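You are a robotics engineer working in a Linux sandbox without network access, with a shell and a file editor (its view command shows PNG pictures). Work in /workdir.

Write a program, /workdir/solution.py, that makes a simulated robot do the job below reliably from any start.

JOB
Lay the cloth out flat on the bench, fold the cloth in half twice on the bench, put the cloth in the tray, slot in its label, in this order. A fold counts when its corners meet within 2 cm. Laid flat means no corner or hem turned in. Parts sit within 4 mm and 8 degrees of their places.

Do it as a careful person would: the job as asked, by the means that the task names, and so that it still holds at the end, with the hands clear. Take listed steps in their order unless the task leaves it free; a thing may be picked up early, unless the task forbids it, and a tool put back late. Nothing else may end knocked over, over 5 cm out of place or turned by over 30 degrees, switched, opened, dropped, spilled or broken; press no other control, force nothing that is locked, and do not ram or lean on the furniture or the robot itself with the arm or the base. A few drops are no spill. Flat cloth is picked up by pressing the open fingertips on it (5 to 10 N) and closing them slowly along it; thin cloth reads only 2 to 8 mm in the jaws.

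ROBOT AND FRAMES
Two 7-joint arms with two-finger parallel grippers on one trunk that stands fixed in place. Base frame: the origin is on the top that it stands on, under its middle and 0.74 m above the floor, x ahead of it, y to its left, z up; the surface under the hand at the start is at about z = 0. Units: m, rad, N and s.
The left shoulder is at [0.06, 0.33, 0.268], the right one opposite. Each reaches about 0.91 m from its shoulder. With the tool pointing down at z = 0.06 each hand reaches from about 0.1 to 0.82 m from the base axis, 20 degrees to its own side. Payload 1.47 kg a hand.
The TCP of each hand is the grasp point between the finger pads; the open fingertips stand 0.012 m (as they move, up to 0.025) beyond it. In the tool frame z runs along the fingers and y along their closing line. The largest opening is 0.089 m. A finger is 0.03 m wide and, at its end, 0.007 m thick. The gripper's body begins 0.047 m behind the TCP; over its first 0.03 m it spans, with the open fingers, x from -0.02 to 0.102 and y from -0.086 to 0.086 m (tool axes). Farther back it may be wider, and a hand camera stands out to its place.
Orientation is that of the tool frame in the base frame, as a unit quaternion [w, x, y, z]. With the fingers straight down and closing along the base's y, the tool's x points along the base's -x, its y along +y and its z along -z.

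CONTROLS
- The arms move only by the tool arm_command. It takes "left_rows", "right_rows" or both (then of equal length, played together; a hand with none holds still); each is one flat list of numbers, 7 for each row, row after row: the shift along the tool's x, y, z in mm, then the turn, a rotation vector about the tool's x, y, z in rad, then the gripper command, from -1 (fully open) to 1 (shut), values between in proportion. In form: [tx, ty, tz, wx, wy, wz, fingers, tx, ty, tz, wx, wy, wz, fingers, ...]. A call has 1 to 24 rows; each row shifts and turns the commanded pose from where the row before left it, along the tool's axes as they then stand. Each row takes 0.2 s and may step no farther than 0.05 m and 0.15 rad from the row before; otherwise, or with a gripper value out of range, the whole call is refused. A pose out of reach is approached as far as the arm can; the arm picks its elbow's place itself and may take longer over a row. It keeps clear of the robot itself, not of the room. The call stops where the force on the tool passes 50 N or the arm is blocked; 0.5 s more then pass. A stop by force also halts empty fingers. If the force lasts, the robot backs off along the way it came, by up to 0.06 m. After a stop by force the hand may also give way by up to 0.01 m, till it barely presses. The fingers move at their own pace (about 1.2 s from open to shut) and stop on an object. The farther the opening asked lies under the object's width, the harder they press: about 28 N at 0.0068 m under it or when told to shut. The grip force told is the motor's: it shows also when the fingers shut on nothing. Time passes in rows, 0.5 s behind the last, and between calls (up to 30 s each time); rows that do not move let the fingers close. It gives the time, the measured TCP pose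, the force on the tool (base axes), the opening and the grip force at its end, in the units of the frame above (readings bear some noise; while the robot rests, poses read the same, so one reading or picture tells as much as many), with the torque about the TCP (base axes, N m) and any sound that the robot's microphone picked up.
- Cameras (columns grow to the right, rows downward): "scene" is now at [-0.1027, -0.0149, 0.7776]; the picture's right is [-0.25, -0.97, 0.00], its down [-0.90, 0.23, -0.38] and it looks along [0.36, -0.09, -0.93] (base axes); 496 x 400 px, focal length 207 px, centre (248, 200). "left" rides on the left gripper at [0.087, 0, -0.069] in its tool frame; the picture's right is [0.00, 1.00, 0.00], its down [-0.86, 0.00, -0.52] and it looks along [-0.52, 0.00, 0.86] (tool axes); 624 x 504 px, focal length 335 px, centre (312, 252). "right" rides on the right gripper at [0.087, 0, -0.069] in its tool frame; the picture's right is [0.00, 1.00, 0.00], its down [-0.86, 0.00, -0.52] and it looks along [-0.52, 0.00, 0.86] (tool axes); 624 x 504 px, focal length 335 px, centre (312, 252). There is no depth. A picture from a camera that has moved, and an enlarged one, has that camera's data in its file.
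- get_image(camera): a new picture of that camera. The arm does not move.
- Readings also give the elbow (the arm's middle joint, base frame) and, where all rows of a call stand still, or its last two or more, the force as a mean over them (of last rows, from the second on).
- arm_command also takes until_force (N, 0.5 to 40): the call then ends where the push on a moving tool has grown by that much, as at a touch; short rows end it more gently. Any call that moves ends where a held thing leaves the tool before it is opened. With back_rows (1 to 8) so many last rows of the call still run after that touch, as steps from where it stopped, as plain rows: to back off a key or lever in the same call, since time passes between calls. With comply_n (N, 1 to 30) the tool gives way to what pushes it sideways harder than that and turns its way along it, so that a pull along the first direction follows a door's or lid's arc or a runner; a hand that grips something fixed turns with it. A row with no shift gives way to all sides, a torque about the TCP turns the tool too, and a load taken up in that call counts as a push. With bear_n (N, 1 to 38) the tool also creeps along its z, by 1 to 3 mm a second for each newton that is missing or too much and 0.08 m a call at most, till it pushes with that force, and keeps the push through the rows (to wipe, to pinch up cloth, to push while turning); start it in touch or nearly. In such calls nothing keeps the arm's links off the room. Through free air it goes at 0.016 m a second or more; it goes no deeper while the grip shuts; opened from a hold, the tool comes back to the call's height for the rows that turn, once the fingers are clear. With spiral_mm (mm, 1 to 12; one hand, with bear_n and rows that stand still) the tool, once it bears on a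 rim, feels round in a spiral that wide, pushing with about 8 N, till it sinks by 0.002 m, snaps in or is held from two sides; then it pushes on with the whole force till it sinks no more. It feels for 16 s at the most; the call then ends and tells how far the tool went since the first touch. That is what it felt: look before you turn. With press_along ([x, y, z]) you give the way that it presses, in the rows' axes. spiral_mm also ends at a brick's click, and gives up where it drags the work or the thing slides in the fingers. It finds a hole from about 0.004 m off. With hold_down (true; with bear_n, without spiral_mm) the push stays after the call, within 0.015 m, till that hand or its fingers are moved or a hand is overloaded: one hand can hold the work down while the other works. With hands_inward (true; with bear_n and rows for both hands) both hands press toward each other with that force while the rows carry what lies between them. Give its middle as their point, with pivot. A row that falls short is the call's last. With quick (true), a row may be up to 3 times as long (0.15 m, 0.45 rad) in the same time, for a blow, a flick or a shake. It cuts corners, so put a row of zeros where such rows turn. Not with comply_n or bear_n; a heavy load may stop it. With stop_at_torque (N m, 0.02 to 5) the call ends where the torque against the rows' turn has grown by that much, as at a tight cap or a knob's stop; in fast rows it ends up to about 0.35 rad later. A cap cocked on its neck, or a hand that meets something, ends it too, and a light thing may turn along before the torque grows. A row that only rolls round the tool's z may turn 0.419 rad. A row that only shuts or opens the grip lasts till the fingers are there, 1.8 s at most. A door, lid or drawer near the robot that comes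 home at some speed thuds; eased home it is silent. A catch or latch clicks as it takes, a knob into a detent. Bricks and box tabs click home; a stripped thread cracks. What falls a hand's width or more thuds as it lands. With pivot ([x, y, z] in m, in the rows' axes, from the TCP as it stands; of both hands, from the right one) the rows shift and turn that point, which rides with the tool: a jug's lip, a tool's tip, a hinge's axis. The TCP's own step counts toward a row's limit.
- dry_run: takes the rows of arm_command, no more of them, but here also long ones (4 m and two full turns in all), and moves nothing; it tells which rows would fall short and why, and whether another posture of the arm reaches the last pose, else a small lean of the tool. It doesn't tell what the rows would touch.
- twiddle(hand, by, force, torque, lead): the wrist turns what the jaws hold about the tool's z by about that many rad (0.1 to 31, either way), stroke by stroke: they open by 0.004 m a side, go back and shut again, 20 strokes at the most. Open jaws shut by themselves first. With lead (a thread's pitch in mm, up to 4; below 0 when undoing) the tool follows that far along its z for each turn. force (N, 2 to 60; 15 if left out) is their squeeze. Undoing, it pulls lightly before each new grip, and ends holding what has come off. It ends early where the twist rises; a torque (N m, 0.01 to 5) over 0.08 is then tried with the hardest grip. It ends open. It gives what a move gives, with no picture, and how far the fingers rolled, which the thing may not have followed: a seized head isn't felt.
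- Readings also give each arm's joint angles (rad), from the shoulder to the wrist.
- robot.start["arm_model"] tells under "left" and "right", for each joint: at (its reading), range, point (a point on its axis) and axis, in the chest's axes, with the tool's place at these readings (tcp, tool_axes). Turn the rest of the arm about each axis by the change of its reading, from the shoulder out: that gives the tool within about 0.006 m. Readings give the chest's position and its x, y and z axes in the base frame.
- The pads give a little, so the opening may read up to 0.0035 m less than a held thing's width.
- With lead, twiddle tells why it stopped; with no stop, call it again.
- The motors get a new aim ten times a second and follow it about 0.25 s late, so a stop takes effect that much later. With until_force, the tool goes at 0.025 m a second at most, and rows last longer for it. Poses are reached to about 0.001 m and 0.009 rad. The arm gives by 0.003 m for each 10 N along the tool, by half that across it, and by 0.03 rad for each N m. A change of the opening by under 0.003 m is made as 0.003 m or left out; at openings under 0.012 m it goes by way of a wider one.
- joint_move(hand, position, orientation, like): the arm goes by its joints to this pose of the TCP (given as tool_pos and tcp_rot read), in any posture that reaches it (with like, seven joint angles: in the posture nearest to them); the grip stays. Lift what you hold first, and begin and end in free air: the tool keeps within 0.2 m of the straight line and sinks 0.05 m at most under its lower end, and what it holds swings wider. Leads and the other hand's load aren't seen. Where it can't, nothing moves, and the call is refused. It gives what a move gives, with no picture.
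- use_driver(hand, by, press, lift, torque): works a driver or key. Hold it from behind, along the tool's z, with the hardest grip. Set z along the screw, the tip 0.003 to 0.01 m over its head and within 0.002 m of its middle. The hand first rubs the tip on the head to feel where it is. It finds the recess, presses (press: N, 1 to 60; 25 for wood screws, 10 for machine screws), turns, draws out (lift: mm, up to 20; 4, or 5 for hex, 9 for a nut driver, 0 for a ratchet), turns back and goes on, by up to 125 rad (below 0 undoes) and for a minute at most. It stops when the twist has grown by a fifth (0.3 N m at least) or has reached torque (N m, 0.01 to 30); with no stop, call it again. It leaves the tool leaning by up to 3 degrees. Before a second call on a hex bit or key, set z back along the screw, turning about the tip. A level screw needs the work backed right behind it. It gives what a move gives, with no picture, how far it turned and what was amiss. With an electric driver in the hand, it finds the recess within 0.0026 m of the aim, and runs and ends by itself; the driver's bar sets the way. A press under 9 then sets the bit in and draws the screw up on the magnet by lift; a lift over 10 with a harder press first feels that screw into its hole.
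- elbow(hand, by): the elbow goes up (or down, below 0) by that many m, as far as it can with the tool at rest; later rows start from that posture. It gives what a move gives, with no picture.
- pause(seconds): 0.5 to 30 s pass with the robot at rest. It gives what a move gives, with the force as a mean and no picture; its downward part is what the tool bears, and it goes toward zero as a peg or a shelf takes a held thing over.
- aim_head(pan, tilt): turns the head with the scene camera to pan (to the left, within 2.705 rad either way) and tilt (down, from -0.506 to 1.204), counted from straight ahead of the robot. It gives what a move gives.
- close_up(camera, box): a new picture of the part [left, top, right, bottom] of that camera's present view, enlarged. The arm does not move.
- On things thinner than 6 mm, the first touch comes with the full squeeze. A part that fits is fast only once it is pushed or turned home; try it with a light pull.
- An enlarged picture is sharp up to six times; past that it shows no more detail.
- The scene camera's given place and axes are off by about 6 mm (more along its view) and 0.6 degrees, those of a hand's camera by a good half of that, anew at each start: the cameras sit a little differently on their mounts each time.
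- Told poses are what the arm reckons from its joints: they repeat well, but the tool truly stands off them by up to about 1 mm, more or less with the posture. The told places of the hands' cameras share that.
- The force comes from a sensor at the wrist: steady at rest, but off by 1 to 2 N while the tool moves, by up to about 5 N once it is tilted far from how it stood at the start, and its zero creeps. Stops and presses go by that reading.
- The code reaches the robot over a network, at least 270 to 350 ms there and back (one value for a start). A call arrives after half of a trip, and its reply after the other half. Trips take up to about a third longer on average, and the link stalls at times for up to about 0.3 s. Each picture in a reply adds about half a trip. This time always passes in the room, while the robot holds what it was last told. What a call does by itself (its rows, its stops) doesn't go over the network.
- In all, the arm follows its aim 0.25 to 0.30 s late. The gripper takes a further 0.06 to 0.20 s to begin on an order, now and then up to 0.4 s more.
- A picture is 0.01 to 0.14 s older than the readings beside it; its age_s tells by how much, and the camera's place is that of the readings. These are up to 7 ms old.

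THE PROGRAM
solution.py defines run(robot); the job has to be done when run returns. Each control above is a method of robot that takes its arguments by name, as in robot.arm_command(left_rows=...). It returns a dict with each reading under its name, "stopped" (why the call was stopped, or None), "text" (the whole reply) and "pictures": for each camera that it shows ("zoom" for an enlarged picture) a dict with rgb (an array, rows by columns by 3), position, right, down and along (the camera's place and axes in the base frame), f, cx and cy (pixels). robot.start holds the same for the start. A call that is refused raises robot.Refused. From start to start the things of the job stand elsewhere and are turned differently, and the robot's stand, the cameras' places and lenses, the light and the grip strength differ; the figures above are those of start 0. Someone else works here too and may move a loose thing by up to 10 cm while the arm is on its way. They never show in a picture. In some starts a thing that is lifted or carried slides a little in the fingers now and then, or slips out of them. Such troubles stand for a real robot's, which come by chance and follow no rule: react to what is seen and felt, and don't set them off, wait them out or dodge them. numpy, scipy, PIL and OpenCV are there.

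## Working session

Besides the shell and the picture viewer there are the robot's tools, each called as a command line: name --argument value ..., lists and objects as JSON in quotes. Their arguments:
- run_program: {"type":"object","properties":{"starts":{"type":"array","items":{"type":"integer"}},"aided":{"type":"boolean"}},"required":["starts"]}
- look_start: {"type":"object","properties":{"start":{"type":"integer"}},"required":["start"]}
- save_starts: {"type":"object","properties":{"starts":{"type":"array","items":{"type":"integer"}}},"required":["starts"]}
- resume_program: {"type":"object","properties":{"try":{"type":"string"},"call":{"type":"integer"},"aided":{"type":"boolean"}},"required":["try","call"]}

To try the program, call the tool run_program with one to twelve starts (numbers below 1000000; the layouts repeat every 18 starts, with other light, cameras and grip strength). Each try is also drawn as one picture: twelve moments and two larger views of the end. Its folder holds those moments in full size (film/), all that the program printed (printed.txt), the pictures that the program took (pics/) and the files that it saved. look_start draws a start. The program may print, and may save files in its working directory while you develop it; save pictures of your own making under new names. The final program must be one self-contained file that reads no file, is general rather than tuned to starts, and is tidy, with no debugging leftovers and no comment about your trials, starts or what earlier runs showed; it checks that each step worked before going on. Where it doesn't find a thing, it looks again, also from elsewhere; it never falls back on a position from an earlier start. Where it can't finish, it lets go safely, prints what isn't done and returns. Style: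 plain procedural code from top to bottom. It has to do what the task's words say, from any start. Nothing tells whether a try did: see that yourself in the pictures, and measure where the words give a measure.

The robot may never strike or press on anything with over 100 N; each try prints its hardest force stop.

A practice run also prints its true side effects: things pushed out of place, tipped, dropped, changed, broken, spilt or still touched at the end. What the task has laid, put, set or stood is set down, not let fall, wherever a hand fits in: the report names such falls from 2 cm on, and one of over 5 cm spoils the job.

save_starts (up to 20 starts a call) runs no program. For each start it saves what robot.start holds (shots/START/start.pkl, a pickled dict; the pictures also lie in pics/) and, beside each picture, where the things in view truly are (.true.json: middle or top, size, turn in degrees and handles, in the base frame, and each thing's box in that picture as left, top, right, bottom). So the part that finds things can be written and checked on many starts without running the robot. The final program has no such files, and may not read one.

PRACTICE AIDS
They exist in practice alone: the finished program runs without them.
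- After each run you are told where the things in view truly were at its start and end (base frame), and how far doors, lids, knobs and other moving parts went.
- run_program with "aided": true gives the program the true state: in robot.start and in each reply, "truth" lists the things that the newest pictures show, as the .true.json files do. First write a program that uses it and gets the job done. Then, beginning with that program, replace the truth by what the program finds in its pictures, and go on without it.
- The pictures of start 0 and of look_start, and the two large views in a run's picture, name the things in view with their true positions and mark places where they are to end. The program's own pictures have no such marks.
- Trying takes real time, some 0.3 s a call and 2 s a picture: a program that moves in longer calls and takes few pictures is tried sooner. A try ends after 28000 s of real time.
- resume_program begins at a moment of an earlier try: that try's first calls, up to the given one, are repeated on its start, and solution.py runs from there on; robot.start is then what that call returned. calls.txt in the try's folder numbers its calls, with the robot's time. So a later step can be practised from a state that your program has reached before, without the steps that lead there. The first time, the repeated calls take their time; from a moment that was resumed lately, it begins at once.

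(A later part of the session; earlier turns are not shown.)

View /workdir/pics/scenes0.png

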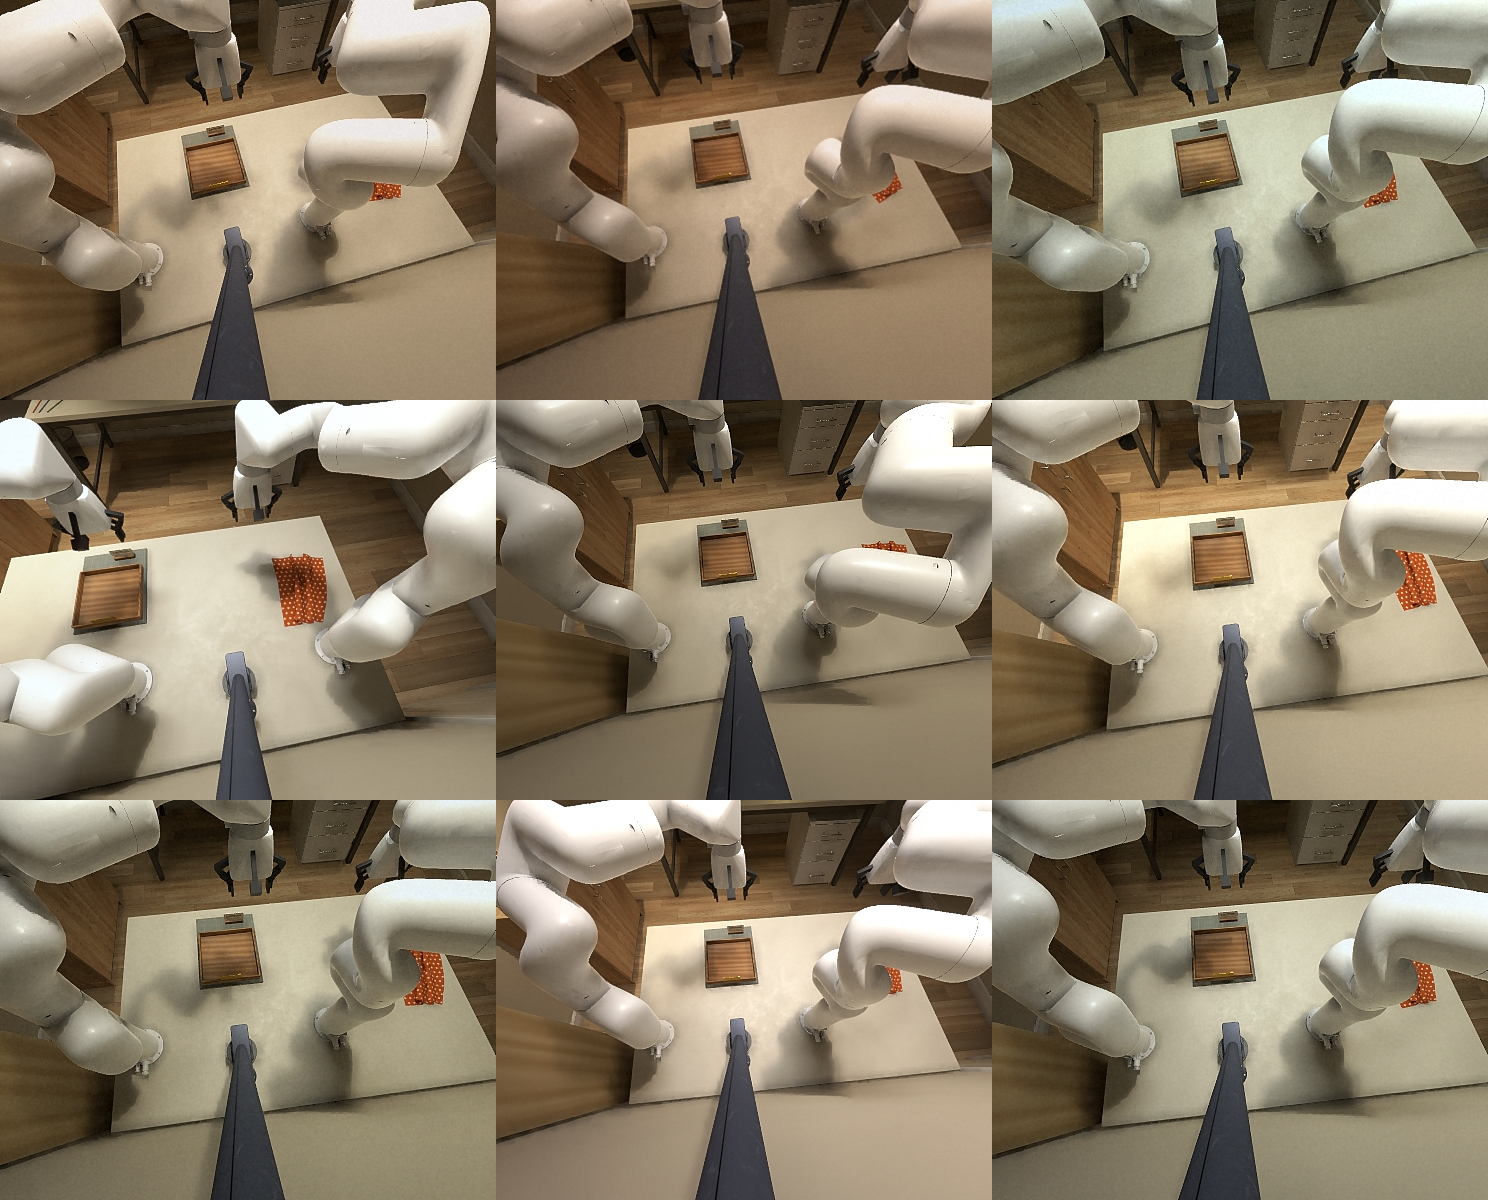

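View /workdir/pics/scenes1.png

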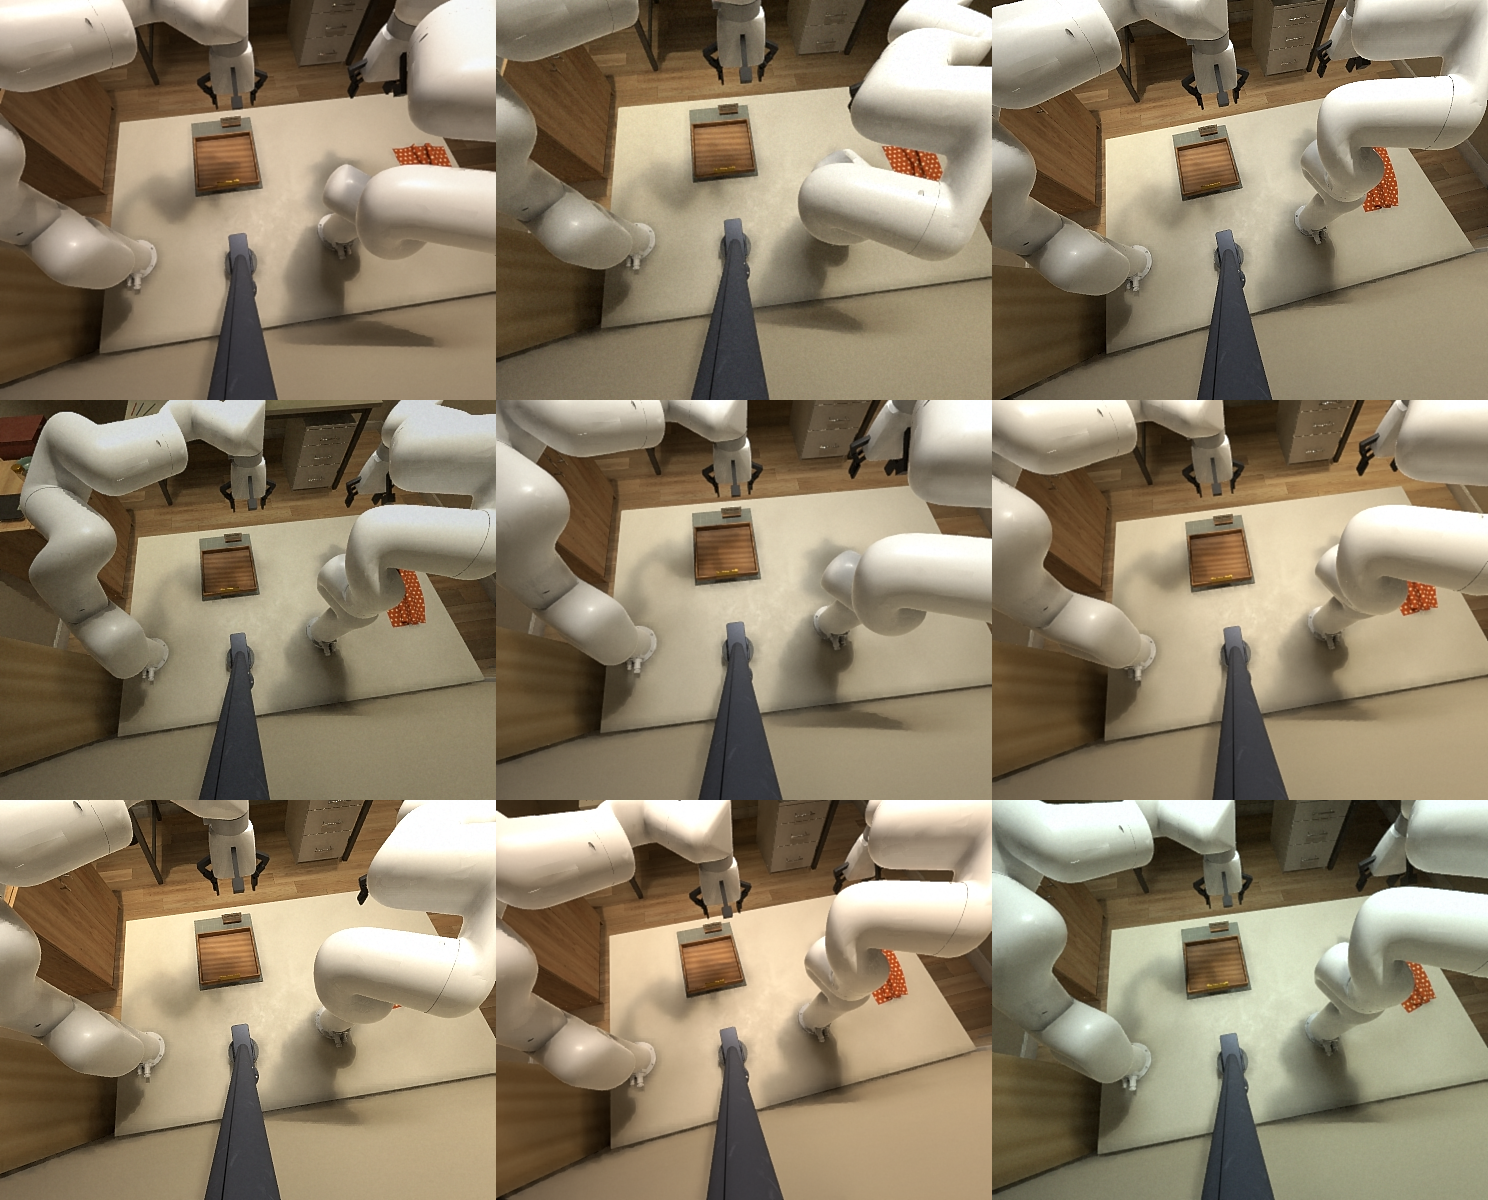

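```bash
mkdir -p /workdir/dev && cd /workdir/dev && cat > lib0.py <<'EOF'
import numpy as np, cv2, json, pickle, time
from scipy.spatial.transform import Rotation as Rot, Slerp
from PIL import Image

S = {}

def quat_R(q):
    return Rot.from_quat([q[1], q[2], q[3], q[0]]).as_matrix()
def R_quat(R):
    x, y, z, w = Rot.from_matrix(R).as_quat()
    return [float(w), float(x), float(y), float(z)]
def down(yaw=0.0, pitch=0.0, roll=0.0):
    """degrees. yaw about base z; pitch>0: fingers lean away from camera side (tool -x); roll about tool x"""
    R0 = np.diag([-1.0, 1.0, -1.0])
    return Rot.from_euler('z', yaw, degrees=True).as_matrix() @ R0 @ Rot.from_euler('y', -pitch, degrees=True).as_matrix() @ Rot.from_euler('x', roll, degrees=True).as_matrix()
def note(r):
    S['last'] = r
    if 'truth' in r and r['truth']: S['truth'] = r['truth']
    return r
def pose(h):
    r = S['last']
    return np.array(r[h + '_tool_pos'], float), quat_R(r[h + '_tcp_rot'])
def init(robot):
    S['robot'] = robot
    note(robot.start)
    S['grip'] = {h: float(np.clip(1 - 2 * robot.start[h + '_grip_width'] / 0.089, -1, 1)) for h in ('left', 'right')}
    for h in ('left', 'right'):
        if robot.start[h + '_finger_force'] > 5: S['grip'][h] = 1.0
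def g_of(w):
    return float(np.clip(1 - 2 * w / 0.089, -1, 1))
def rows_of(start, poses):
    p0, R0 = start
    out = []
    for p, R, g in poses:
        d = R0.T @ (p - p0) * 1000
        w = Rot.from_matrix(R0.T @ R).as_rotvec()
        out.append([float(v) for v in (*d, *w, g)])
        p0, R0 = p, R
    return out
def line(a, b, n, g):
    (p0, R0), (p1, R1) = a, b
    w = Rot.from_matrix(R0.T @ R1).as_rotvec()
    return [(p0 + (p1 - p0) * k / n, R0 @ Rot.from_rotvec(w * k / n).as_matrix(), g) for k in range(1, n + 1)]
def nsteps(a, b, step, turn=0.14):
    return max(1, int(np.ceil(max(np.linalg.norm(b[0] - a[0]) / step, Rot.from_matrix(a[1].T @ b[1]).magnitude() / turn))))
def play(paths, **kw):
    robot = S['robot']
    rows = {h: rows_of(pose(h), P) for h, P in paths.items()}
    n = len(next(iter(rows.values())))
    for i in range(0, n, 24):
        args = {h + '_rows': [v for r in R[i:i + 24] for v in r] for h, R in rows.items()}
        t0 = time.time()
        r = note(robot.arm_command(**args, **kw))
        if r['stopped']:
            print('stopped:', r['stopped'])
            break
    for h, P in paths.items(): S['grip'][h] = P[-1][2]
    return r
def go(step=0.045, **kw):
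    T = {}
    for h in ('left', 'right'):
        if h in kw:
            t = kw.pop(h)
            p, R = pose(h)
            T[h] = (p if t[0] is None else np.array(t[0], float), R if len(t) < 2 or t[1] is None else t[1], S['grip'][h] if len(t) < 3 else t[2])
    n = max(nsteps(pose(h), T[h][:2], step) for h in T)
    r = play({h: line(pose(h), T[h][:2], n, T[h][2]) for h in T}, **kw)
    for h in T:
        p, R = pose(h)
        print('  go', h, 't=%.1f' % r['time'], np.round(T[h][0], 4), 'err mm', np.round((p - T[h][0]) * 1000, 1), 'rot %.3f' % Rot.from_matrix(R.T @ T[h][1]).magnitude(), 'F', r[h + '_wrist_force'], 'w', r[h + '_grip_width'], r[h+'_finger_force'], 'q', r[h + '_joint angles'])
    return r
def cloth_truth():
    t = S.get('truth')
    if t is None: return None
    th = t['things'] if isinstance(t, dict) else t
    for x in th:
        if x['name'] == 'cloth': return x
def pic(cam, name=None):
    r = note(S['robot'].get_image(camera=cam))
    P = r['pictures'][cam]
    if name: print('pic', name, cam, 't=%.1f' % r['time'], cloth_truth())
    return P
EOF
cat > e1.py <<'EOF'
def run(robot):
    init(robot)
    print(robot.start.get('truth'))
    t0=time.time()
    r = go(right=([0.22,-0.67,0.30], down(0,-25)), left=([0.50,-0.03,0.15], down(0,0)))
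    print(time.time()-t0, r.keys(), list(r.get('pictures',{}).keys()))
    print(r['text'])
    pic('right','a'); pic('left','b')
    print(S['last'].get('truth'))
    r = go(left=([0.30,0.01,0.13], down(0,0)))
    pic('left','c')
    r = note(robot.close_up(camera='left', box=[150,100,474,360]))
    r = go(left=([0.27,0.01,0.13], down(0,-31)))
    pic('left','d')
    r = go(left=([0.22,0.01,0.06], down(0,15)))
    pic('left','e')
    r = go(left=([0.22,0.01,0.2], down(0,0)))
    r = go(left=([0.33,0.01,0.16], down(90,0)))
    r = go(left=([0.33,0.01,0.16], down(170,0)))
    pic('left','f')
    pic('scene','g')
    print(time.time()-t0)
EOF
cat lib0.py e1.py > ../solution.py
```

```text
(no output)
```

run_program --starts '[0]' --aided true

```text
start 0: the program crashed; ended at 4 s after 2 calls; force stops 0; side effects: none; picture: runs/002_start0/film.png
truly, at the start (base frame, m): cloth middle [0.198, -0.669, 0.006], its own corners [[0.308, -0.799, 0.003], [0.356, -0.597, 0.005], [0.068, -0.557, 0.001], [0.05, -0.694, 0.001]], 60% lying open; bench top [0.225, -0.22, 0.0], turned 90.0 degrees; tray top [0.38, 0.01, 0.014], turned 90.0 degrees; label card middle [0.55, -0.03, 0.035], turned 90.0 degrees; tray middle [0.38, 0.01, 0.037], turned 90.0 degrees; fabric project board middle [0.42, 0.01, 0.012], turned 90.0 degrees
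truly, at the end (base frame, m): cloth middle [0.198, -0.669, 0.006], its own corners [[0.308, -0.799, 0.003], [0.356, -0.597, 0.005], [0.068, -0.557, 0.001], [0.05, -0.694, 0.001]], 60% lying open; bench top [0.225, -0.22, 0.0], turned 90.0 degrees; tray top [0.38, 0.01, 0.014], turned 90.0 degrees; label card middle [0.55, -0.03, 0.035], turned 90.0 degrees; fabric project board middle [0.42, 0.01, 0.012], turned 90.0 degrees; tray middle [0.38, 0.01, 0.037], turned 90.0 degrees
01, 0.037], 'size': [0.224, 0.225, 0.056], 'yaw': 90.0, 'tilt': 0, 'foot_top_z': [0.009, 0.065]}, {'name': 'fabric project board', 'centre': [0.42, 0.01, 0.012], 'size': [0.245, 0.33, 0.023], 'yaw': 90.0, 'tilt': 0, 'foot_top_z': [0.0, 0.023]}]
  go left t=2.9 [ 0.5  -0.03  0.15] err mm [-0.1  0.5 -0.1] rot 0.000 F [-0.8, -0.1, -0.2] w 0.0888 0.1 q [0.682, 0.4, 0.002, 1.744, -0.002, 0.997, -2.456]
  go right t=2.9 [ 0.22 -0.67  0.3 ] err mm [0.  0.1 0.2] rot 0.004 F [0.2, 0.1, -0.6] w 0.0888 0.2 q [-1.283, -0.162, 0.344, 2.007, -0.297, 1.555, 2.236]
1.6426236629486084 dict_keys(['stopped', 'text', 'time', 'left_tool_pos', 'left_tcp_rot', 'left_wrist_force', 'left_moment', 'left_grip_width', 'left_finger_force', 'left_joint angles', 'left_elbow', 'right_tool_pos', 'right_tcp_rot', 'right_wrist_force', 'right_moment', 'right_grip_width', 'right_finger_force', 'right_joint angles', 'right_elbow', "left joints allow a turn about the tool's z of", "right joints allow a turn about the tool's z of", 'chest position', 'chest axes', 'head pan, tilt', 'truth', 'pictures']) []
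time: 2.9
left_tool_pos: [0.4999, -0.0295, 0.1499]
left_tcp_rot: [0.0, 0.0, 1.0, 0.0]
left_wrist_force: [-0.8, -0.1, -0.2]
left_moment: [0.01, -0.11, 0.0]
left_grip_width: 0.0888
left_finger_force: 0.1
left_joint angles: [0.682, 0.4, 0.002, 1.744, -0.002, 0.997, -2.456]
left_elbow: [0.186, 0.227, 0.5172]
right_tool_pos: [0.22, -0.6699, 0.3002]
right_tcp_rot: [-0.217, 0.0, 0.976, 0.002]
right_wrist_force: [0.2, 0.1, -0.6]
right_moment: [-0.01, 0.06, 0.01]
right_grip_width: 0.0888
right_finger_force: 0.2
right_joint angles: [-1.283, -0.162, 0.344, 2.007, -0.297, 1.555, 2.236]
right_elbow: [0.0771, -0.326, 0.565]
left joints allow a turn about the tool's z of: [0.698, -6.109]
right joints allow a turn about the tool's z of: [0.873, -5.236]
chest position: [0.0, -0.0001, 0.268]
chest axes: [[1.0, 0.0, 0.0], [0.0, 1.0, 0.0], [0.0, 0.0, 1.0]]
head pan, tilt: [-0.255, 1.185]
Traceback (most recent call last):
  File "solution.py", line 90, in run
    pic('right','a'); pic('left','b')
    ~~~^^^^^^^^^^^^^
  File "solution.py", line 81, in pic
    if name: print('pic', name, cam, 't=%.1f' % r['time'], cloth_truth())
                                                ~^^^^^^^^
KeyError: 'time'
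```

```bash
cd /workdir/dev && python3 - <<'EOF'
s=open('lib0.py').read()
s=s.replace("""    S['last'] = r
""","""    S.setdefault('last', {}).update(r)
""").replace("'t=%.1f' % r['time'], cloth_truth()","cloth_truth()")
open('lib0.py','w').write(s)
EOF
cat lib0.py e1.py > ../solution.py; ls /workdir/runs/*
```

```text
calls.txt
film
film.png
pics
printed.txt
solution.py
```

run_program --starts '[0]' --aided true

```text
start 0: the program ran to its end; ended at 21 s after 15 calls; force stops 0; side effects: none; picture: runs/003_start0/film.png
truly, at the start (base frame, m): cloth middle [0.198, -0.669, 0.006], its own corners [[0.308, -0.799, 0.003], [0.356, -0.597, 0.005], [0.068, -0.557, 0.001], [0.05, -0.694, 0.001]], 60% lying open; bench top [0.225, -0.22, 0.0], turned 90.0 degrees; tray top [0.38, 0.01, 0.014], turned 90.0 degrees; label card middle [0.55, -0.03, 0.035], turned 90.0 degrees; tray middle [0.38, 0.01, 0.037], turned 90.0 degrees; fabric project board middle [0.42, 0.01, 0.012], turned 90.0 degrees
truly, at the end (base frame, m): cloth middle [0.198, -0.669, 0.006], its own corners [[0.308, -0.799, 0.003], [0.356, -0.597, 0.005], [0.068, -0.557, 0.001], [0.05, -0.694, 0.001]], 60% lying open; bench top [0.225, -0.22, 0.0], turned 90.0 degrees; tray top [0.38, 0.01, 0.014], turned 90.0 degrees; tray middle [0.38, 0.01, 0.037], turned 90.0 degrees; fabric project board middle [0.42, 0.01, 0.012], turned 90.0 degrees
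 [0.3  0.01 0.13] err mm [-0.7  0.2 -0.3] rot 0.002 F [0.0, 0.2, 0.2] w 0.0888 0.1 q [0.794, -0.089, 0.134, 2.445, 0.016, 0.782, -2.224]
pic c left {'name': 'cloth', 'centre': [0.198, -0.669, 0.006], 'corners': [[0.356, -0.597, 0.005], [0.068, -0.557, 0.001], [0.05, -0.694, 0.001], [0.308, -0.799, 0.003]], 'top_z': 0.03, 'own_corners': [[0.308, -0.799, 0.003], [0.356, -0.597, 0.005], [0.068, -0.557, 0.001], [0.05, -0.694, 0.001]], 'lies_open': 0.6}
  go left t=8.6 [0.27 0.01 0.13] err mm [ 0.5 -0.5  0.4] rot 0.004 F [-0.1, -0.2, 0.0] w 0.0888 0.1 q [0.717, 0.141, 0.063, 2.178, 0.384, 1.248, -2.562]
pic d left {'name': 'cloth', 'centre': [0.198, -0.669, 0.006], 'corners': [[0.356, -0.597, 0.005], [0.068, -0.557, 0.001], [0.05, -0.694, 0.001], [0.308, -0.799, 0.003]], 'top_z': 0.03, 'own_corners': [[0.308, -0.799, 0.003], [0.356, -0.597, 0.005], [0.068, -0.557, 0.001], [0.05, -0.694, 0.001]], 'lies_open': 0.6}
  go left t=11.3 [0.22 0.01 0.06] err mm [-0.8  0.1  0.2] rot 0.006 F [-0.6, -0.3, -0.3] w 0.0888 0.0 q [0.817, -0.07, 0.363, 2.709, -0.518, 0.454, -1.499]
pic e left {'name': 'cloth', 'centre': [0.198, -0.669, 0.006], 'corners': [[0.356, -0.597, 0.005], [0.068, -0.557, 0.001], [0.05, -0.694, 0.001], [0.308, -0.799, 0.003]], 'top_z': 0.03, 'own_corners': [[0.308, -0.799, 0.003], [0.356, -0.597, 0.005], [0.068, -0.557, 0.001], [0.05, -0.694, 0.001]], 'lies_open': 0.6}
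  go left t=13.6 [0.22 0.01 0.2 ] err mm [0.5 0.6 0. ] rot 0.006 F [-0.3, -0.1, 0.0] w 0.0888 0.0 q [1.012, -0.349, 0.087, 2.473, 0.035, 1.016, -2.07]
  go left t=16.9 [0.33 0.01 0.16] err mm [ 0.3 -0.1 -0.5] rot 0.005 F [-0.6, 0.1, 0.0] w 0.0888 0.1 q [0.733, -0.08, 0.133, 2.34, 0.021, 0.878, -0.716]
  go left t=19.8 [0.33 0.01 0.16] err mm [ 0.1 -0.5  0.4] rot 0.005 F [-0.3, 0.3, 0.0] w 0.0888 0.1 q [0.66, -0.079, 0.208, 2.334, 0.023, 0.888, 0.681]
pic f left {'name': 'cloth', 'centre': [0.198, -0.669, 0.006], 'corners': [[0.356, -0.597, 0.005], [0.068, -0.557, 0.001], [0.05, -0.694, 0.001], [0.308, -0.799, 0.003]], 'top_z': 0.03, 'own_corners': [[0.308, -0.799, 0.003], [0.356, -0.597, 0.005], [0.068, -0.557, 0.001], [0.05, -0.694, 0.001]], 'lies_open': 0.6}
pic g scene {'name': 'cloth', 'centre': [0.198, -0.669, 0.006], 'corners': [[0.356, -0.597, 0.005], [0.068, -0.557, 0.001], [0.05, -0.694, 0.001], [0.308, -0.799, 0.003]], 'top_z': 0.03, 'own_corners': [[0.308, -0.799, 0.003], [0.356, -0.597, 0.005], [0.068, -0.557, 0.001], [0.05, -0.694, 0.001]], 'lies_open': 0.6}
13.96958041191101
```

```bash
cd /workdir/runs/003_start0; ls -R . | head -60; cat calls.txt; cut -c1-250 printed.txt | grep -v "^left\|^right\|^chest"
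```

```text
.:
calls.txt
film
film.png
pics
printed.txt
solution.py

./film:
00_0s.png
01_0s.png
02_6s.png
03_6s.png
04_11s.png
05_11s.png
06_17s.png
07_17s.png
08_21s.png
09_21s.png
10_21s.png
11_21s.png

./pics:
000_left.json
000_left.png
000_right.json
000_right.png
000_scene.json
000_scene.png
002_right.json
002_right.png
003_left.json
003_left.png
006_left.json
006_left.png
007_zoom.json
007_zoom.png
009_left.json
009_left.png
012_left.json
012_left.png
017_left.json
017_left.png
018_scene.json
018_scene.png
1 2.9 s arm_command
2 3.3 s get_image
3 3.8 s get_image
4 6.0 s arm_command
5 6.3 s get_image
6 6.8 s close_up
7 8.6 s arm_command
8 8.9 s get_image
9 11.3 s arm_command
10 11.6 s get_image
11 13.6 s arm_command
12 16.9 s arm_command
13 19.8 s arm_command
14 20.2 s get_image
15 20.7 s get_image
[{'name': 'cloth', 'centre': [0.198, -0.669, 0.006], 'corners': [[0.356, -0.597, 0.005], [0.068, -0.557, 0.001], [0.05, -0.694, 0.001], [0.308, -0.799, 0.003]], 'top_z': 0.03, 'own_corners': [[0.308, -0.799, 0.003], [0.356, -0.597, 0.005], [0.068, -0
  go left t=2.9 [ 0.5  -0.03  0.15] err mm [-0.1  0.5 -0.1] rot 0.000 F [-0.8, -0.1, -0.2] w 0.0888 0.1 q [0.682, 0.4, 0.002, 1.744, -0.002, 0.997, -2.456]
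  go right t=2.9 [ 0.22 -0.67  0.3 ] err mm [0.  0.1 0.2] rot 0.004 F [0.2, 0.1, -0.6] w 0.0888 0.2 q [-1.283, -0.162, 0.344, 2.007, -0.297, 1.555, 2.236]
1.4955534934997559 dict_keys(['stopped', 'text', 'time', 'left_tool_pos', 'left_tcp_rot', 'left_wrist_force', 'left_moment', 'left_grip_width', 'left_finger_force', 'left_joint angles', 'left_elbow', 'right_tool_pos', 'right_tcp_rot', 'right_wrist_fo
time: 2.9
head pan, tilt: [-0.255, 1.185]
pic a right {'name': 'cloth', 'centre': [0.198, -0.669, 0.006], 'corners': [[0.356, -0.597, 0.005], [0.068, -0.557, 0.001], [0.05, -0.694, 0.001], [0.308, -0.799, 0.003]], 'top_z': 0.03, 'own_corners': [[0.308, -0.799, 0.003], [0.356, -0.597, 0.005],
pic b left {'name': 'cloth', 'centre': [0.198, -0.669, 0.006], 'corners': [[0.356, -0.597, 0.005], [0.068, -0.557, 0.001], [0.05, -0.694, 0.001], [0.308, -0.799, 0.003]], 'top_z': 0.03, 'own_corners': [[0.308, -0.799, 0.003], [0.356, -0.597, 0.005], 
[{'name': 'cloth', 'centre': [0.198, -0.669, 0.006], 'corners': [[0.356, -0.597, 0.005], [0.068, -0.557, 0.001], [0.05, -0.694, 0.001], [0.308, -0.799, 0.003]], 'top_z': 0.03, 'own_corners': [[0.308, -0.799, 0.003], [0.356, -0.597, 0.005], [0.068, -0
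  go left t=6.0 [0.3  0.01 0.13] err mm [-0.7  0.2 -0.3] rot 0.002 F [0.0, 0.2, 0.2] w 0.0888 0.1 q [0.794, -0.089, 0.134, 2.445, 0.016, 0.782, -2.224]
pic c left {'name': 'cloth', 'centre': [0.198, -0.669, 0.006], 'corners': [[0.356, -0.597, 0.005], [0.068, -0.557, 0.001], [0.05, -0.694, 0.001], [0.308, -0.799, 0.003]], 'top_z': 0.03, 'own_corners': [[0.308, -0.799, 0.003], [0.356, -0.597, 0.005], 
  go left t=8.6 [0.27 0.01 0.13] err mm [ 0.5 -0.5  0.4] rot 0.004 F [-0.1, -0.2, 0.0] w 0.0888 0.1 q [0.717, 0.141, 0.063, 2.178, 0.384, 1.248, -2.562]
pic d left {'name': 'cloth', 'centre': [0.198, -0.669, 0.006], 'corners': [[0.356, -0.597, 0.005], [0.068, -0.557, 0.001], [0.05, -0.694, 0.001], [0.308, -0.799, 0.003]], 'top_z': 0.03, 'own_corners': [[0.308, -0.799, 0.003], [0.356, -0.597, 0.005], 
  go left t=11.3 [0.22 0.01 0.06] err mm [-0.8  0.1  0.2] rot 0.006 F [-0.6, -0.3, -0.3] w 0.0888 0.0 q [0.817, -0.07, 0.363, 2.709, -0.518, 0.454, -1.499]
pic e left {'name': 'cloth', 'centre': [0.198, -0.669, 0.006], 'corners': [[0.356, -0.597, 0.005], [0.068, -0.557, 0.001], [0.05, -0.694, 0.001], [0.308, -0.799, 0.003]], 'top_z': 0.03, 'own_corners': [[0.308, -0.799, 0.003], [0.356, -0.597, 0.005], 
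  go left t=13.6 [0.22 0.01 0.2 ] err mm [0.5 0.6 0. ] rot 0.006 F [-0.3, -0.1, 0.0] w 0.0888 0.0 q [1.012, -0.349, 0.087, 2.473, 0.035, 1.016, -2.07]
  go left t=16.9 [0.33 0.01 0.16] err mm [ 0.3 -0.1 -0.5] rot 0.005 F [-0.6, 0.1, 0.0] w 0.0888 0.1 q [0.733, -0.08, 0.133, 2.34, 0.021, 0.878, -0.716]
  go left t=19.8 [0.33 0.01 0.16] err mm [ 0.1 -0.5  0.4] rot 0.005 F [-0.3, 0.3, 0.0] w 0.0888 0.1 q [0.66, -0.079, 0.208, 2.334, 0.023, 0.888, 0.681]
pic f left {'name': 'cloth', 'centre': [0.198, -0.669, 0.006], 'corners': [[0.356, -0.597, 0.005], [0.068, -0.557, 0.001], [0.05, -0.694, 0.001], [0.308, -0.799, 0.003]], 'top_z': 0.03, 'own_corners': [[0.308, -0.799, 0.003], [0.356, -0.597, 0.005], 
pic g scene {'name': 'cloth', 'centre': [0.198, -0.669, 0.006], 'corners': [[0.356, -0.597, 0.005], [0.068, -0.557, 0.001], [0.05, -0.694, 0.001], [0.308, -0.799, 0.003]], 'top_z': 0.03, 'own_corners': [[0.308, -0.799, 0.003], [0.356, -0.597, 0.005],
13.96958041191101
```

View /workdir/runs/003_start0/film.png

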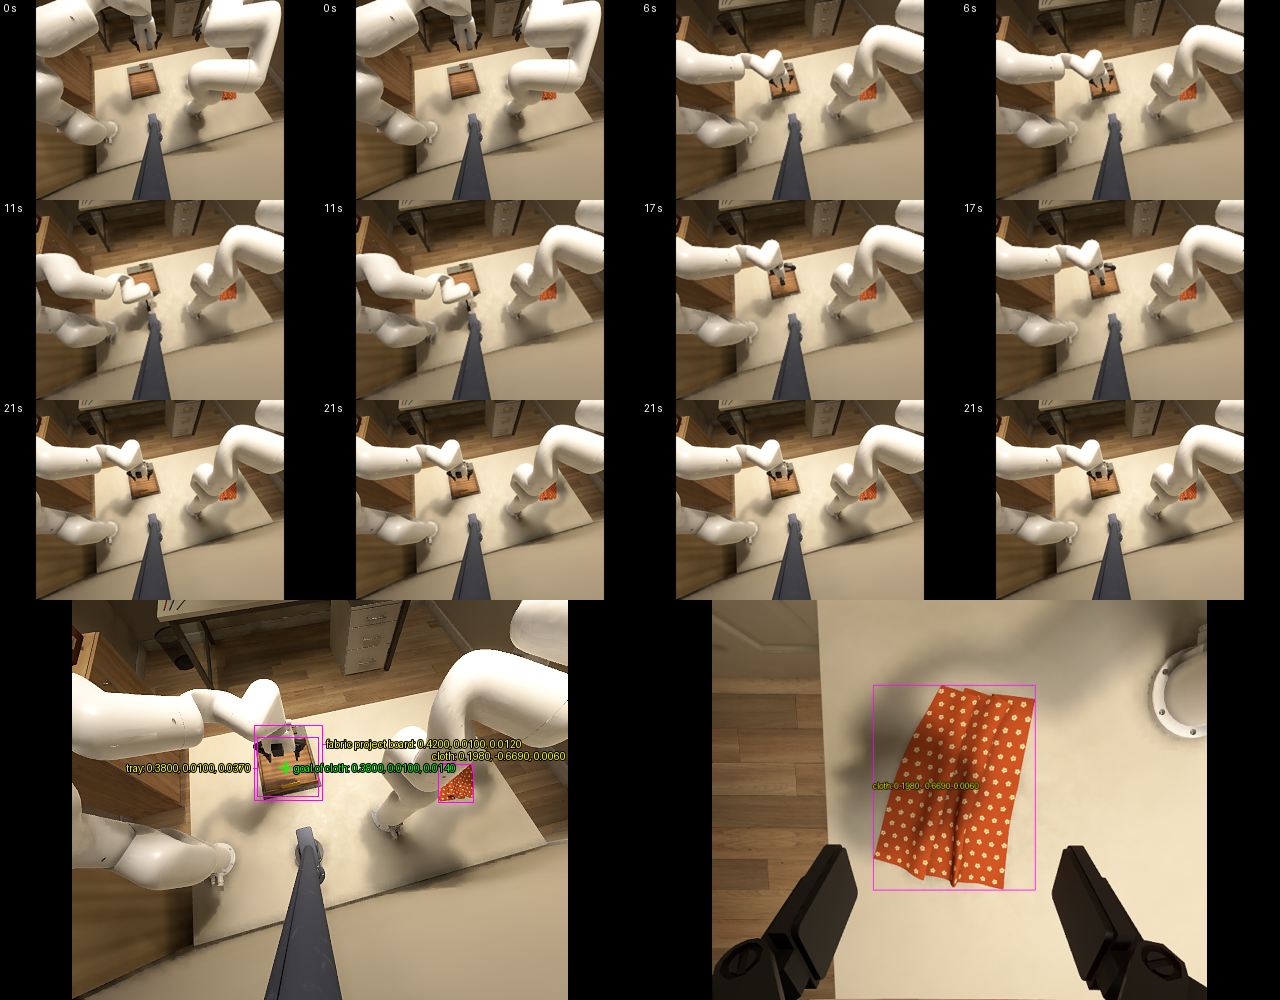

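```bash
cd /workdir/dev; cat > mont.py <<'EOF'
import sys,glob,os
from PIL import Image, ImageDraw
out=sys.argv[1]; cols=int(sys.argv[2]); sc=float(sys.argv[3]); files=sys.argv[4:]
ims=[Image.open(f).convert('RGB') for f in files]
w=int(max(i.width for i in ims)*sc); h=int(max(i.height for i in ims)*sc)
W=Image.new('RGB',(w*cols,h*((len(ims)+cols-1)//cols)))
for k,(i,f) in enumerate(zip(ims,files)):
    i=i.resize((int(i.width*sc),int(i.height*sc)),Image.LANCZOS)
    d=ImageDraw.Draw(i); t='/'.join(f.split('/')[-3:]).replace('/pics/',' ').replace('.png','')
    d.rectangle([0,0,6*len(t)+4,12],fill=(0,0,0)); d.text((2,0),t,fill=(0,255,255))
    W.paste(i,((k%cols)*w,(k//cols)*h))
W.save('/workdir/pics/'+out+'.png')
EOF
P=../runs/003_start0/pics; python3 mont.py m 3 0.9 $P/003_left.png $P/006_left.png $P/007_zoom.png $P/009_left.png $P/012_left.png $P/017_left.png; cat $P/007_zoom.json; python3 -c "
from PIL import Image; print(Image.open('$P/007_zoom.png').size)"
```

```text
{"position": [0.2138, 0.01, 0.1985], "right": [-0.0015, 1.0, 0.0011], "down": [0.8553, 0.0007, 0.5182], "along": [0.5182, 0.0016, -0.8553], "f": 645.8, "cx": 312.0, "cy": 294.4, "age_s": 0.031}(624, 504)
```

View /workdir/pics/m.png

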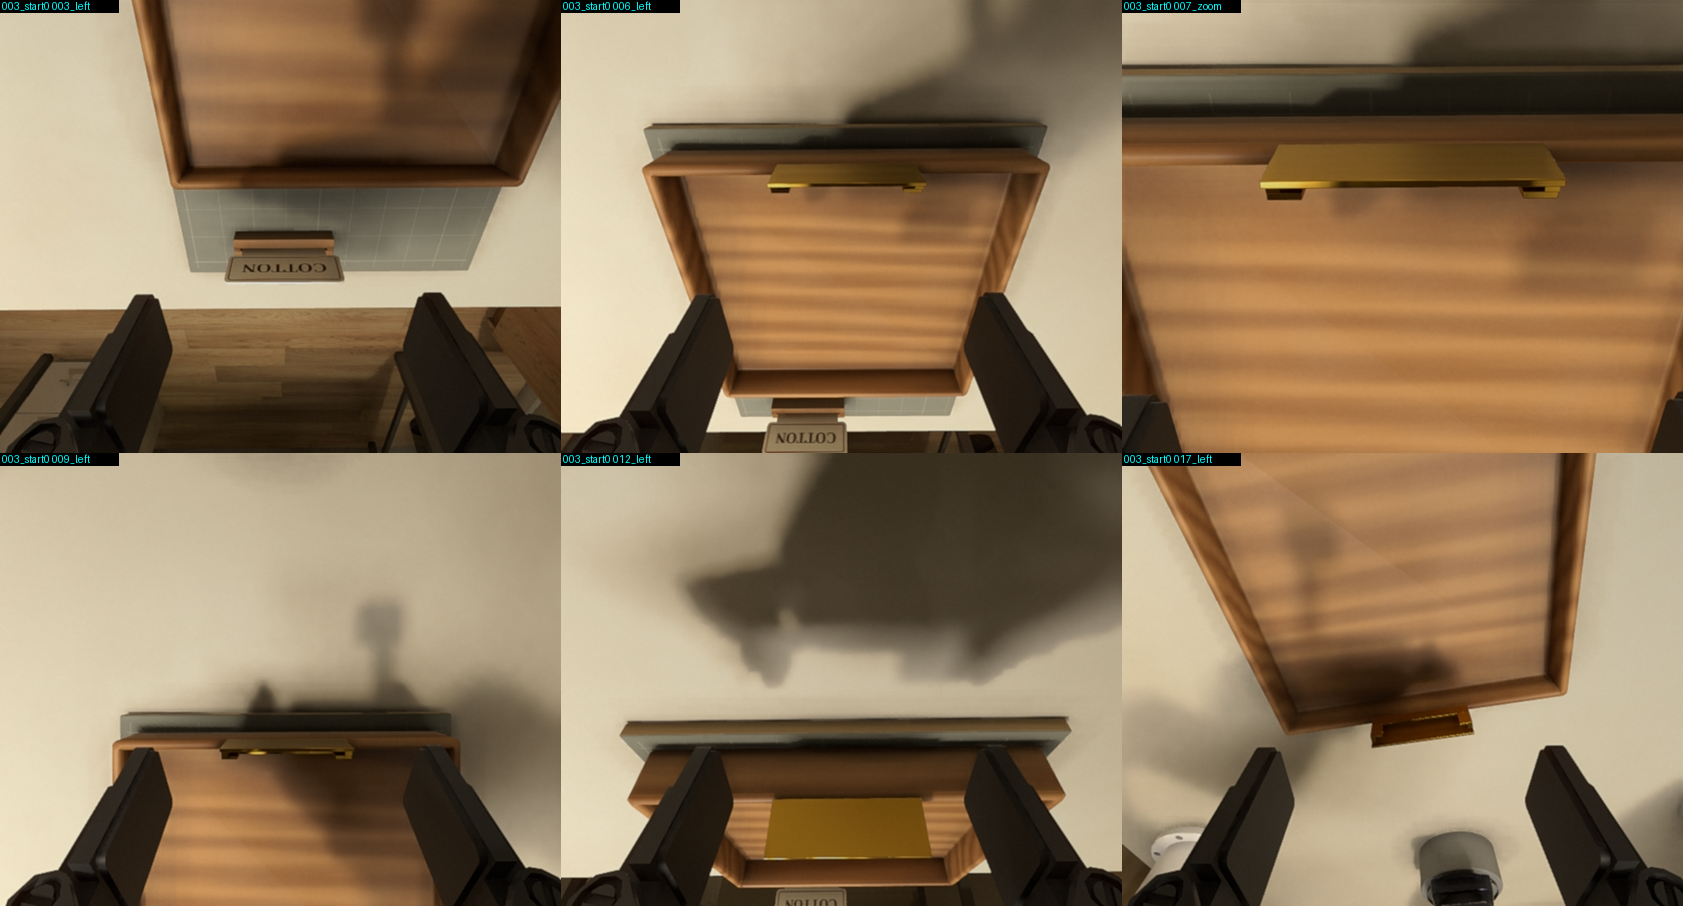

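```bash
cd /workdir/dev; cat >> lib0.py <<'EOF'
def proj(P, X):
    d = np.asarray(X, float) - P['position']
    z = d @ P['along']
    return np.stack([P['cx'] + P['f'] * (d @ P['right']) / z, P['cy'] + P['f'] * (d @ P['down']) / z], -1)
def zoom_at(cam, P, X, w):
    u, v = proj(P, X)
    h = w * 504 / 624
    r = note(S['robot'].close_up(camera=cam, box=[int(u - w / 2), int(v - h / 2), int(u + w / 2), int(v + h / 2)]))
    return r['pictures']['zoom']
EOF
cat > e2.py <<'EOF'
def run(robot):
    init(robot)
    H=np.array([0.275,0.01,0.06])
    r = go(left=([0.362,0.01,0.11], down(0,0)))
    P=pic('left','a'); zoom_at('left',P,H,220)
    zoom_at('left',P,H+[0,0.04,0],70)
    r = go(left=([0.33,0.01,0.13], down(0,-31)))
    P=pic('left','a'); zoom_at('left',P,H,160)
    zoom_at('left',P,H+[0,0.04,0],60)
    r = go(left=([0.33,0.01,0.16], down(90,0)))
    r = go(left=([0.275,0.01,0.12], down(90,0)))
    P=pic('left','b'); zoom_at('left',P,H,200)
    r = go(left=([0.30,0.01,0.11], down(180,0)))
    P=pic('left','b'); zoom_at('left',P,H,200)
    r = go(left=([0.33,0.01,0.10], down(180,20)))
    P=pic('left','b'); zoom_at('left',P,H,200)
    r = go(left=([0.54,-0.03,0.11], down(180,10)))
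    P=pic('left','b'); zoom_at('left',P,[0.55,-0.03,0.035],200)
    r = go(left=([0.55,-0.03,0.11], down(90,0)))
    P=pic('left','b'); zoom_at('left',P,[0.55,-0.03,0.035],200)
EOF
cat lib0.py e2.py > ../solution.py
```

```text
(no output)
```

run_program --starts '[0]' --aided true

```text
start 0: the program crashed; ended at 3 s after 3 calls; force stops 0; side effects: none; picture: runs/004_start0/film.png
truly, at the start (base frame, m): cloth middle [0.198, -0.669, 0.006], its own corners [[0.308, -0.799, 0.003], [0.356, -0.597, 0.005], [0.068, -0.557, 0.001], [0.05, -0.694, 0.001]], 60% lying open; bench top [0.225, -0.22, 0.0], turned 90.0 degrees; tray top [0.38, 0.01, 0.014], turned 90.0 degrees; label card middle [0.55, -0.03, 0.035], turned 90.0 degrees; tray middle [0.38, 0.01, 0.037], turned 90.0 degrees; fabric project board middle [0.42, 0.01, 0.012], turned 90.0 degrees
truly, at the end (base frame, m): cloth middle [0.198, -0.669, 0.006], its own corners [[0.308, -0.799, 0.003], [0.356, -0.597, 0.005], [0.068, -0.557, 0.001], [0.05, -0.694, 0.001]], 60% lying open; bench top [0.225, -0.22, 0.0], turned 90.0 degrees; tray top [0.38, 0.01, 0.014], turned 90.0 degrees; label card middle [0.55, -0.03, 0.035], turned 90.0 degrees; tray middle [0.38, 0.01, 0.037], turned 90.0 degrees; fabric project board middle [0.42, 0.01, 0.012], turned 90.0 degrees
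  go left t=1.9 [0.362 0.01  0.11 ] err mm [-0.2 -0.3 -0.7] rot 0.003 F [-0.5, 0.0, 0.1] w 0.0888 0.1 q [0.773, 0.08, 0.044, 2.32, -0.005, 0.745, -2.321]
pic a left {'name': 'cloth', 'centre': [0.198, -0.669, 0.006], 'corners': [[0.356, -0.597, 0.005], [0.068, -0.557, 0.001], [0.05, -0.694, 0.001], [0.308, -0.799, 0.003]], 'top_z': 0.03, 'own_corners': [[0.308, -0.799, 0.003], [0.356, -0.597, 0.005], [0.068, -0.557, 0.001], [0.05, -0.694, 0.001]], 'lies_open': 0.6}
Traceback (most recent call last):
  File "solution.py", line 96, in run
    P=pic('left','a'); zoom_at('left',P,H,220)
                       ~~~~~~~^^^^^^^^^^^^^^^^
  File "solution.py", line 90, in zoom_at
    r = note(S['robot'].close_up(camera=cam, box=[int(u - w / 2), int(v - h / 2), int(u + w / 2), int(v + h / 2)]))
             ~~~~~~~~~~~~~~~~~~~^^^^^^^^^^^^^^^^^^^^^^^^^^^^^^^^^^^^^^^^^^^^^^^^^^^^^^^^^^^^^^^^^^^^^^^^^^^^^^^^^^
Refused: -40 is not a number from 0 to 504
```

```bash
cd /workdir/dev; python3 - <<'EOF'
s=open('lib0.py').read()
s=s.replace("""    h = w * 504 / 624
""","""    h = w * 504 / 624
    u = np.clip(u, w / 2 + 1, 623 - w / 2); v = np.clip(v, h / 2 + 1, 503 - h / 2)
""")
open('lib0.py','w').write(s)
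EOF
cat lib0.py e2.py > ../solution.py
```

```text
(no output)
```

run_program --starts '[0]' --aided true

```text
start 0: the program ran to its end; ended at 26 s after 24 calls; force stops 0; side effects: none; picture: runs/005_start0/film.png
truly, at the start (base frame, m): cloth middle [0.198, -0.669, 0.006], its own corners [[0.308, -0.799, 0.003], [0.356, -0.597, 0.005], [0.068, -0.557, 0.001], [0.05, -0.694, 0.001]], 60% lying open; bench top [0.225, -0.22, 0.0], turned 90.0 degrees; tray top [0.38, 0.01, 0.014], turned 90.0 degrees; label card middle [0.55, -0.03, 0.035], turned 90.0 degrees; tray middle [0.38, 0.01, 0.037], turned 90.0 degrees; fabric project board middle [0.42, 0.01, 0.012], turned 90.0 degrees
truly, at the end (base frame, m): cloth middle [0.198, -0.669, 0.006], its own corners [[0.308, -0.799, 0.003], [0.356, -0.597, 0.005], [0.068, -0.557, 0.001], [0.05, -0.694, 0.001]], 60% lying open; bench top [0.225, -0.22, 0.0], turned 90.0 degrees; tray top [0.38, 0.01, 0.014], turned 90.0 degrees; label card middle [0.55, -0.03, 0.035], turned 90.0 degrees; fabric project board middle [0.42, 0.01, 0.012], turned 90.0 degrees; tray middle [0.38, 0.01, 0.037], turned 90.0 degrees
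go left t=10.1 [0.33 0.01 0.16] err mm [ 0.5 -0.4 -0.6] rot 0.005 F [-0.1, -0.2, -0.1] w 0.0888 0.1 q [0.731, -0.077, 0.136, 2.335, 0.017, 0.887, -0.712]
  go left t=11.3 [0.275 0.01  0.12 ] err mm [-0.9  0.5 -0.6] rot 0.004 F [-0.2, 0.2, -0.4] w 0.0888 0.0 q [0.778, -0.113, 0.202, 2.506, 0.03, 0.749, -0.614]
pic b left {'name': 'cloth', 'centre': [0.198, -0.669, 0.006], 'corners': [[0.356, -0.597, 0.005], [0.068, -0.557, 0.001], [0.05, -0.694, 0.001], [0.308, -0.799, 0.003]], 'top_z': 0.03, 'own_corners': [[0.308, -0.799, 0.003], [0.356, -0.597, 0.005], [0.068, -0.557, 0.001], [0.05, -0.694, 0.001]], 'lies_open': 0.6}
  go left t=15.6 [0.3  0.01 0.11] err mm [ 0.5 -0.9  0.3] rot 0.007 F [-0.7, 0.0, -0.1] w 0.0888 0.1 q [0.661, -0.045, 0.265, 2.464, 0.023, 0.716, 0.915]
pic b left {'name': 'cloth', 'centre': [0.198, -0.669, 0.006], 'corners': [[0.356, -0.597, 0.005], [0.068, -0.557, 0.001], [0.05, -0.694, 0.001], [0.308, -0.799, 0.003]], 'top_z': 0.03, 'own_corners': [[0.308, -0.799, 0.003], [0.356, -0.597, 0.005], [0.068, -0.557, 0.001], [0.05, -0.694, 0.001]], 'lies_open': 0.6}
  go left t=18.1 [0.33 0.01 0.1 ] err mm [0.5 0.4 0.1] rot 0.002 F [-0.2, 0.2, 0.2] w 0.0888 0.0 q [0.658, 0.202, 0.101, 2.166, 0.25, 1.044, 0.6]
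pic b left {'name': 'cloth', 'centre': [0.198, -0.669, 0.006], 'corners': [[0.356, -0.597, 0.005], [0.068, -0.557, 0.001], [0.05, -0.694, 0.001], [0.308, -0.799, 0.003]], 'top_z': 0.03, 'own_corners': [[0.308, -0.799, 0.003], [0.356, -0.597, 0.005], [0.068, -0.557, 0.001], [0.05, -0.694, 0.001]], 'lies_open': 0.6}
  go left t=21.0 [ 0.54 -0.03  0.11] err mm [-0.3  0.7 -0.2] rot 0.003 F [-0.3, 0.2, 0.2] w 0.0888 0.2 q [0.59, 0.672, 0.024, 1.414, 0.089, 1.204, 0.569]
pic b left {'name': 'cloth', 'centre': [0.198, -0.669, 0.006], 'corners': [[0.356, -0.597, 0.005], [0.068, -0.557, 0.001], [0.05, -0.694, 0.001], [0.308, -0.799, 0.003]], 'top_z': 0.03, 'own_corners': [[0.308, -0.799, 0.003], [0.356, -0.597, 0.005], [0.068, -0.557, 0.001], [0.05, -0.694, 0.001]], 'lies_open': 0.6}
  go left t=25.2 [ 0.55 -0.03  0.11] err mm [-0.5 -1.4  0.4] rot 0.004 F [-0.1, 0.1, -0.2] w 0.0888 0.1 q [0.414, 0.6, 0.281, 1.576, -0.19, 0.993, -0.824]
pic b left {'name': 'cloth', 'centre': [0.198, -0.669, 0.006], 'corners': [[0.356, -0.597, 0.005], [0.068, -0.557, 0.001], [0.05, -0.694, 0.001], [0.308, -0.799, 0.003]], 'top_z': 0.03, 'own_corners': [[0.308, -0.799, 0.003], [0.356, -0.597, 0.005], [0.068, -0.557, 0.001], [0.05, -0.694, 0.001]], 'lies_open': 0.6}
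```

```bash
cd /workdir/dev; P=$(ls -d ../runs/* | tail -1)/pics; ls $P; python3 mont.py m 3 0.95 $P/*zoom.png
```

```text
000_left.json
000_left.png
000_right.json
000_right.png
000_scene.json
000_scene.png
002_left.json
002_left.png
003_zoom.json
003_zoom.png
004_zoom.json
004_zoom.png
007_left.json
007_left.png
008_zoom.json
008_zoom.png
009_zoom.json
009_zoom.png
013_left.json
013_left.png
014_zoom.json
014_zoom.png
016_left.json
016_left.png
017_zoom.json
017_zoom.png
020_left.json
020_left.png
021_zoom.json
021_zoom.png
023_left.json
023_left.png
024_zoom.json
024_zoom.png
027_left.json
027_left.png
028_zoom.json
028_zoom.png
```

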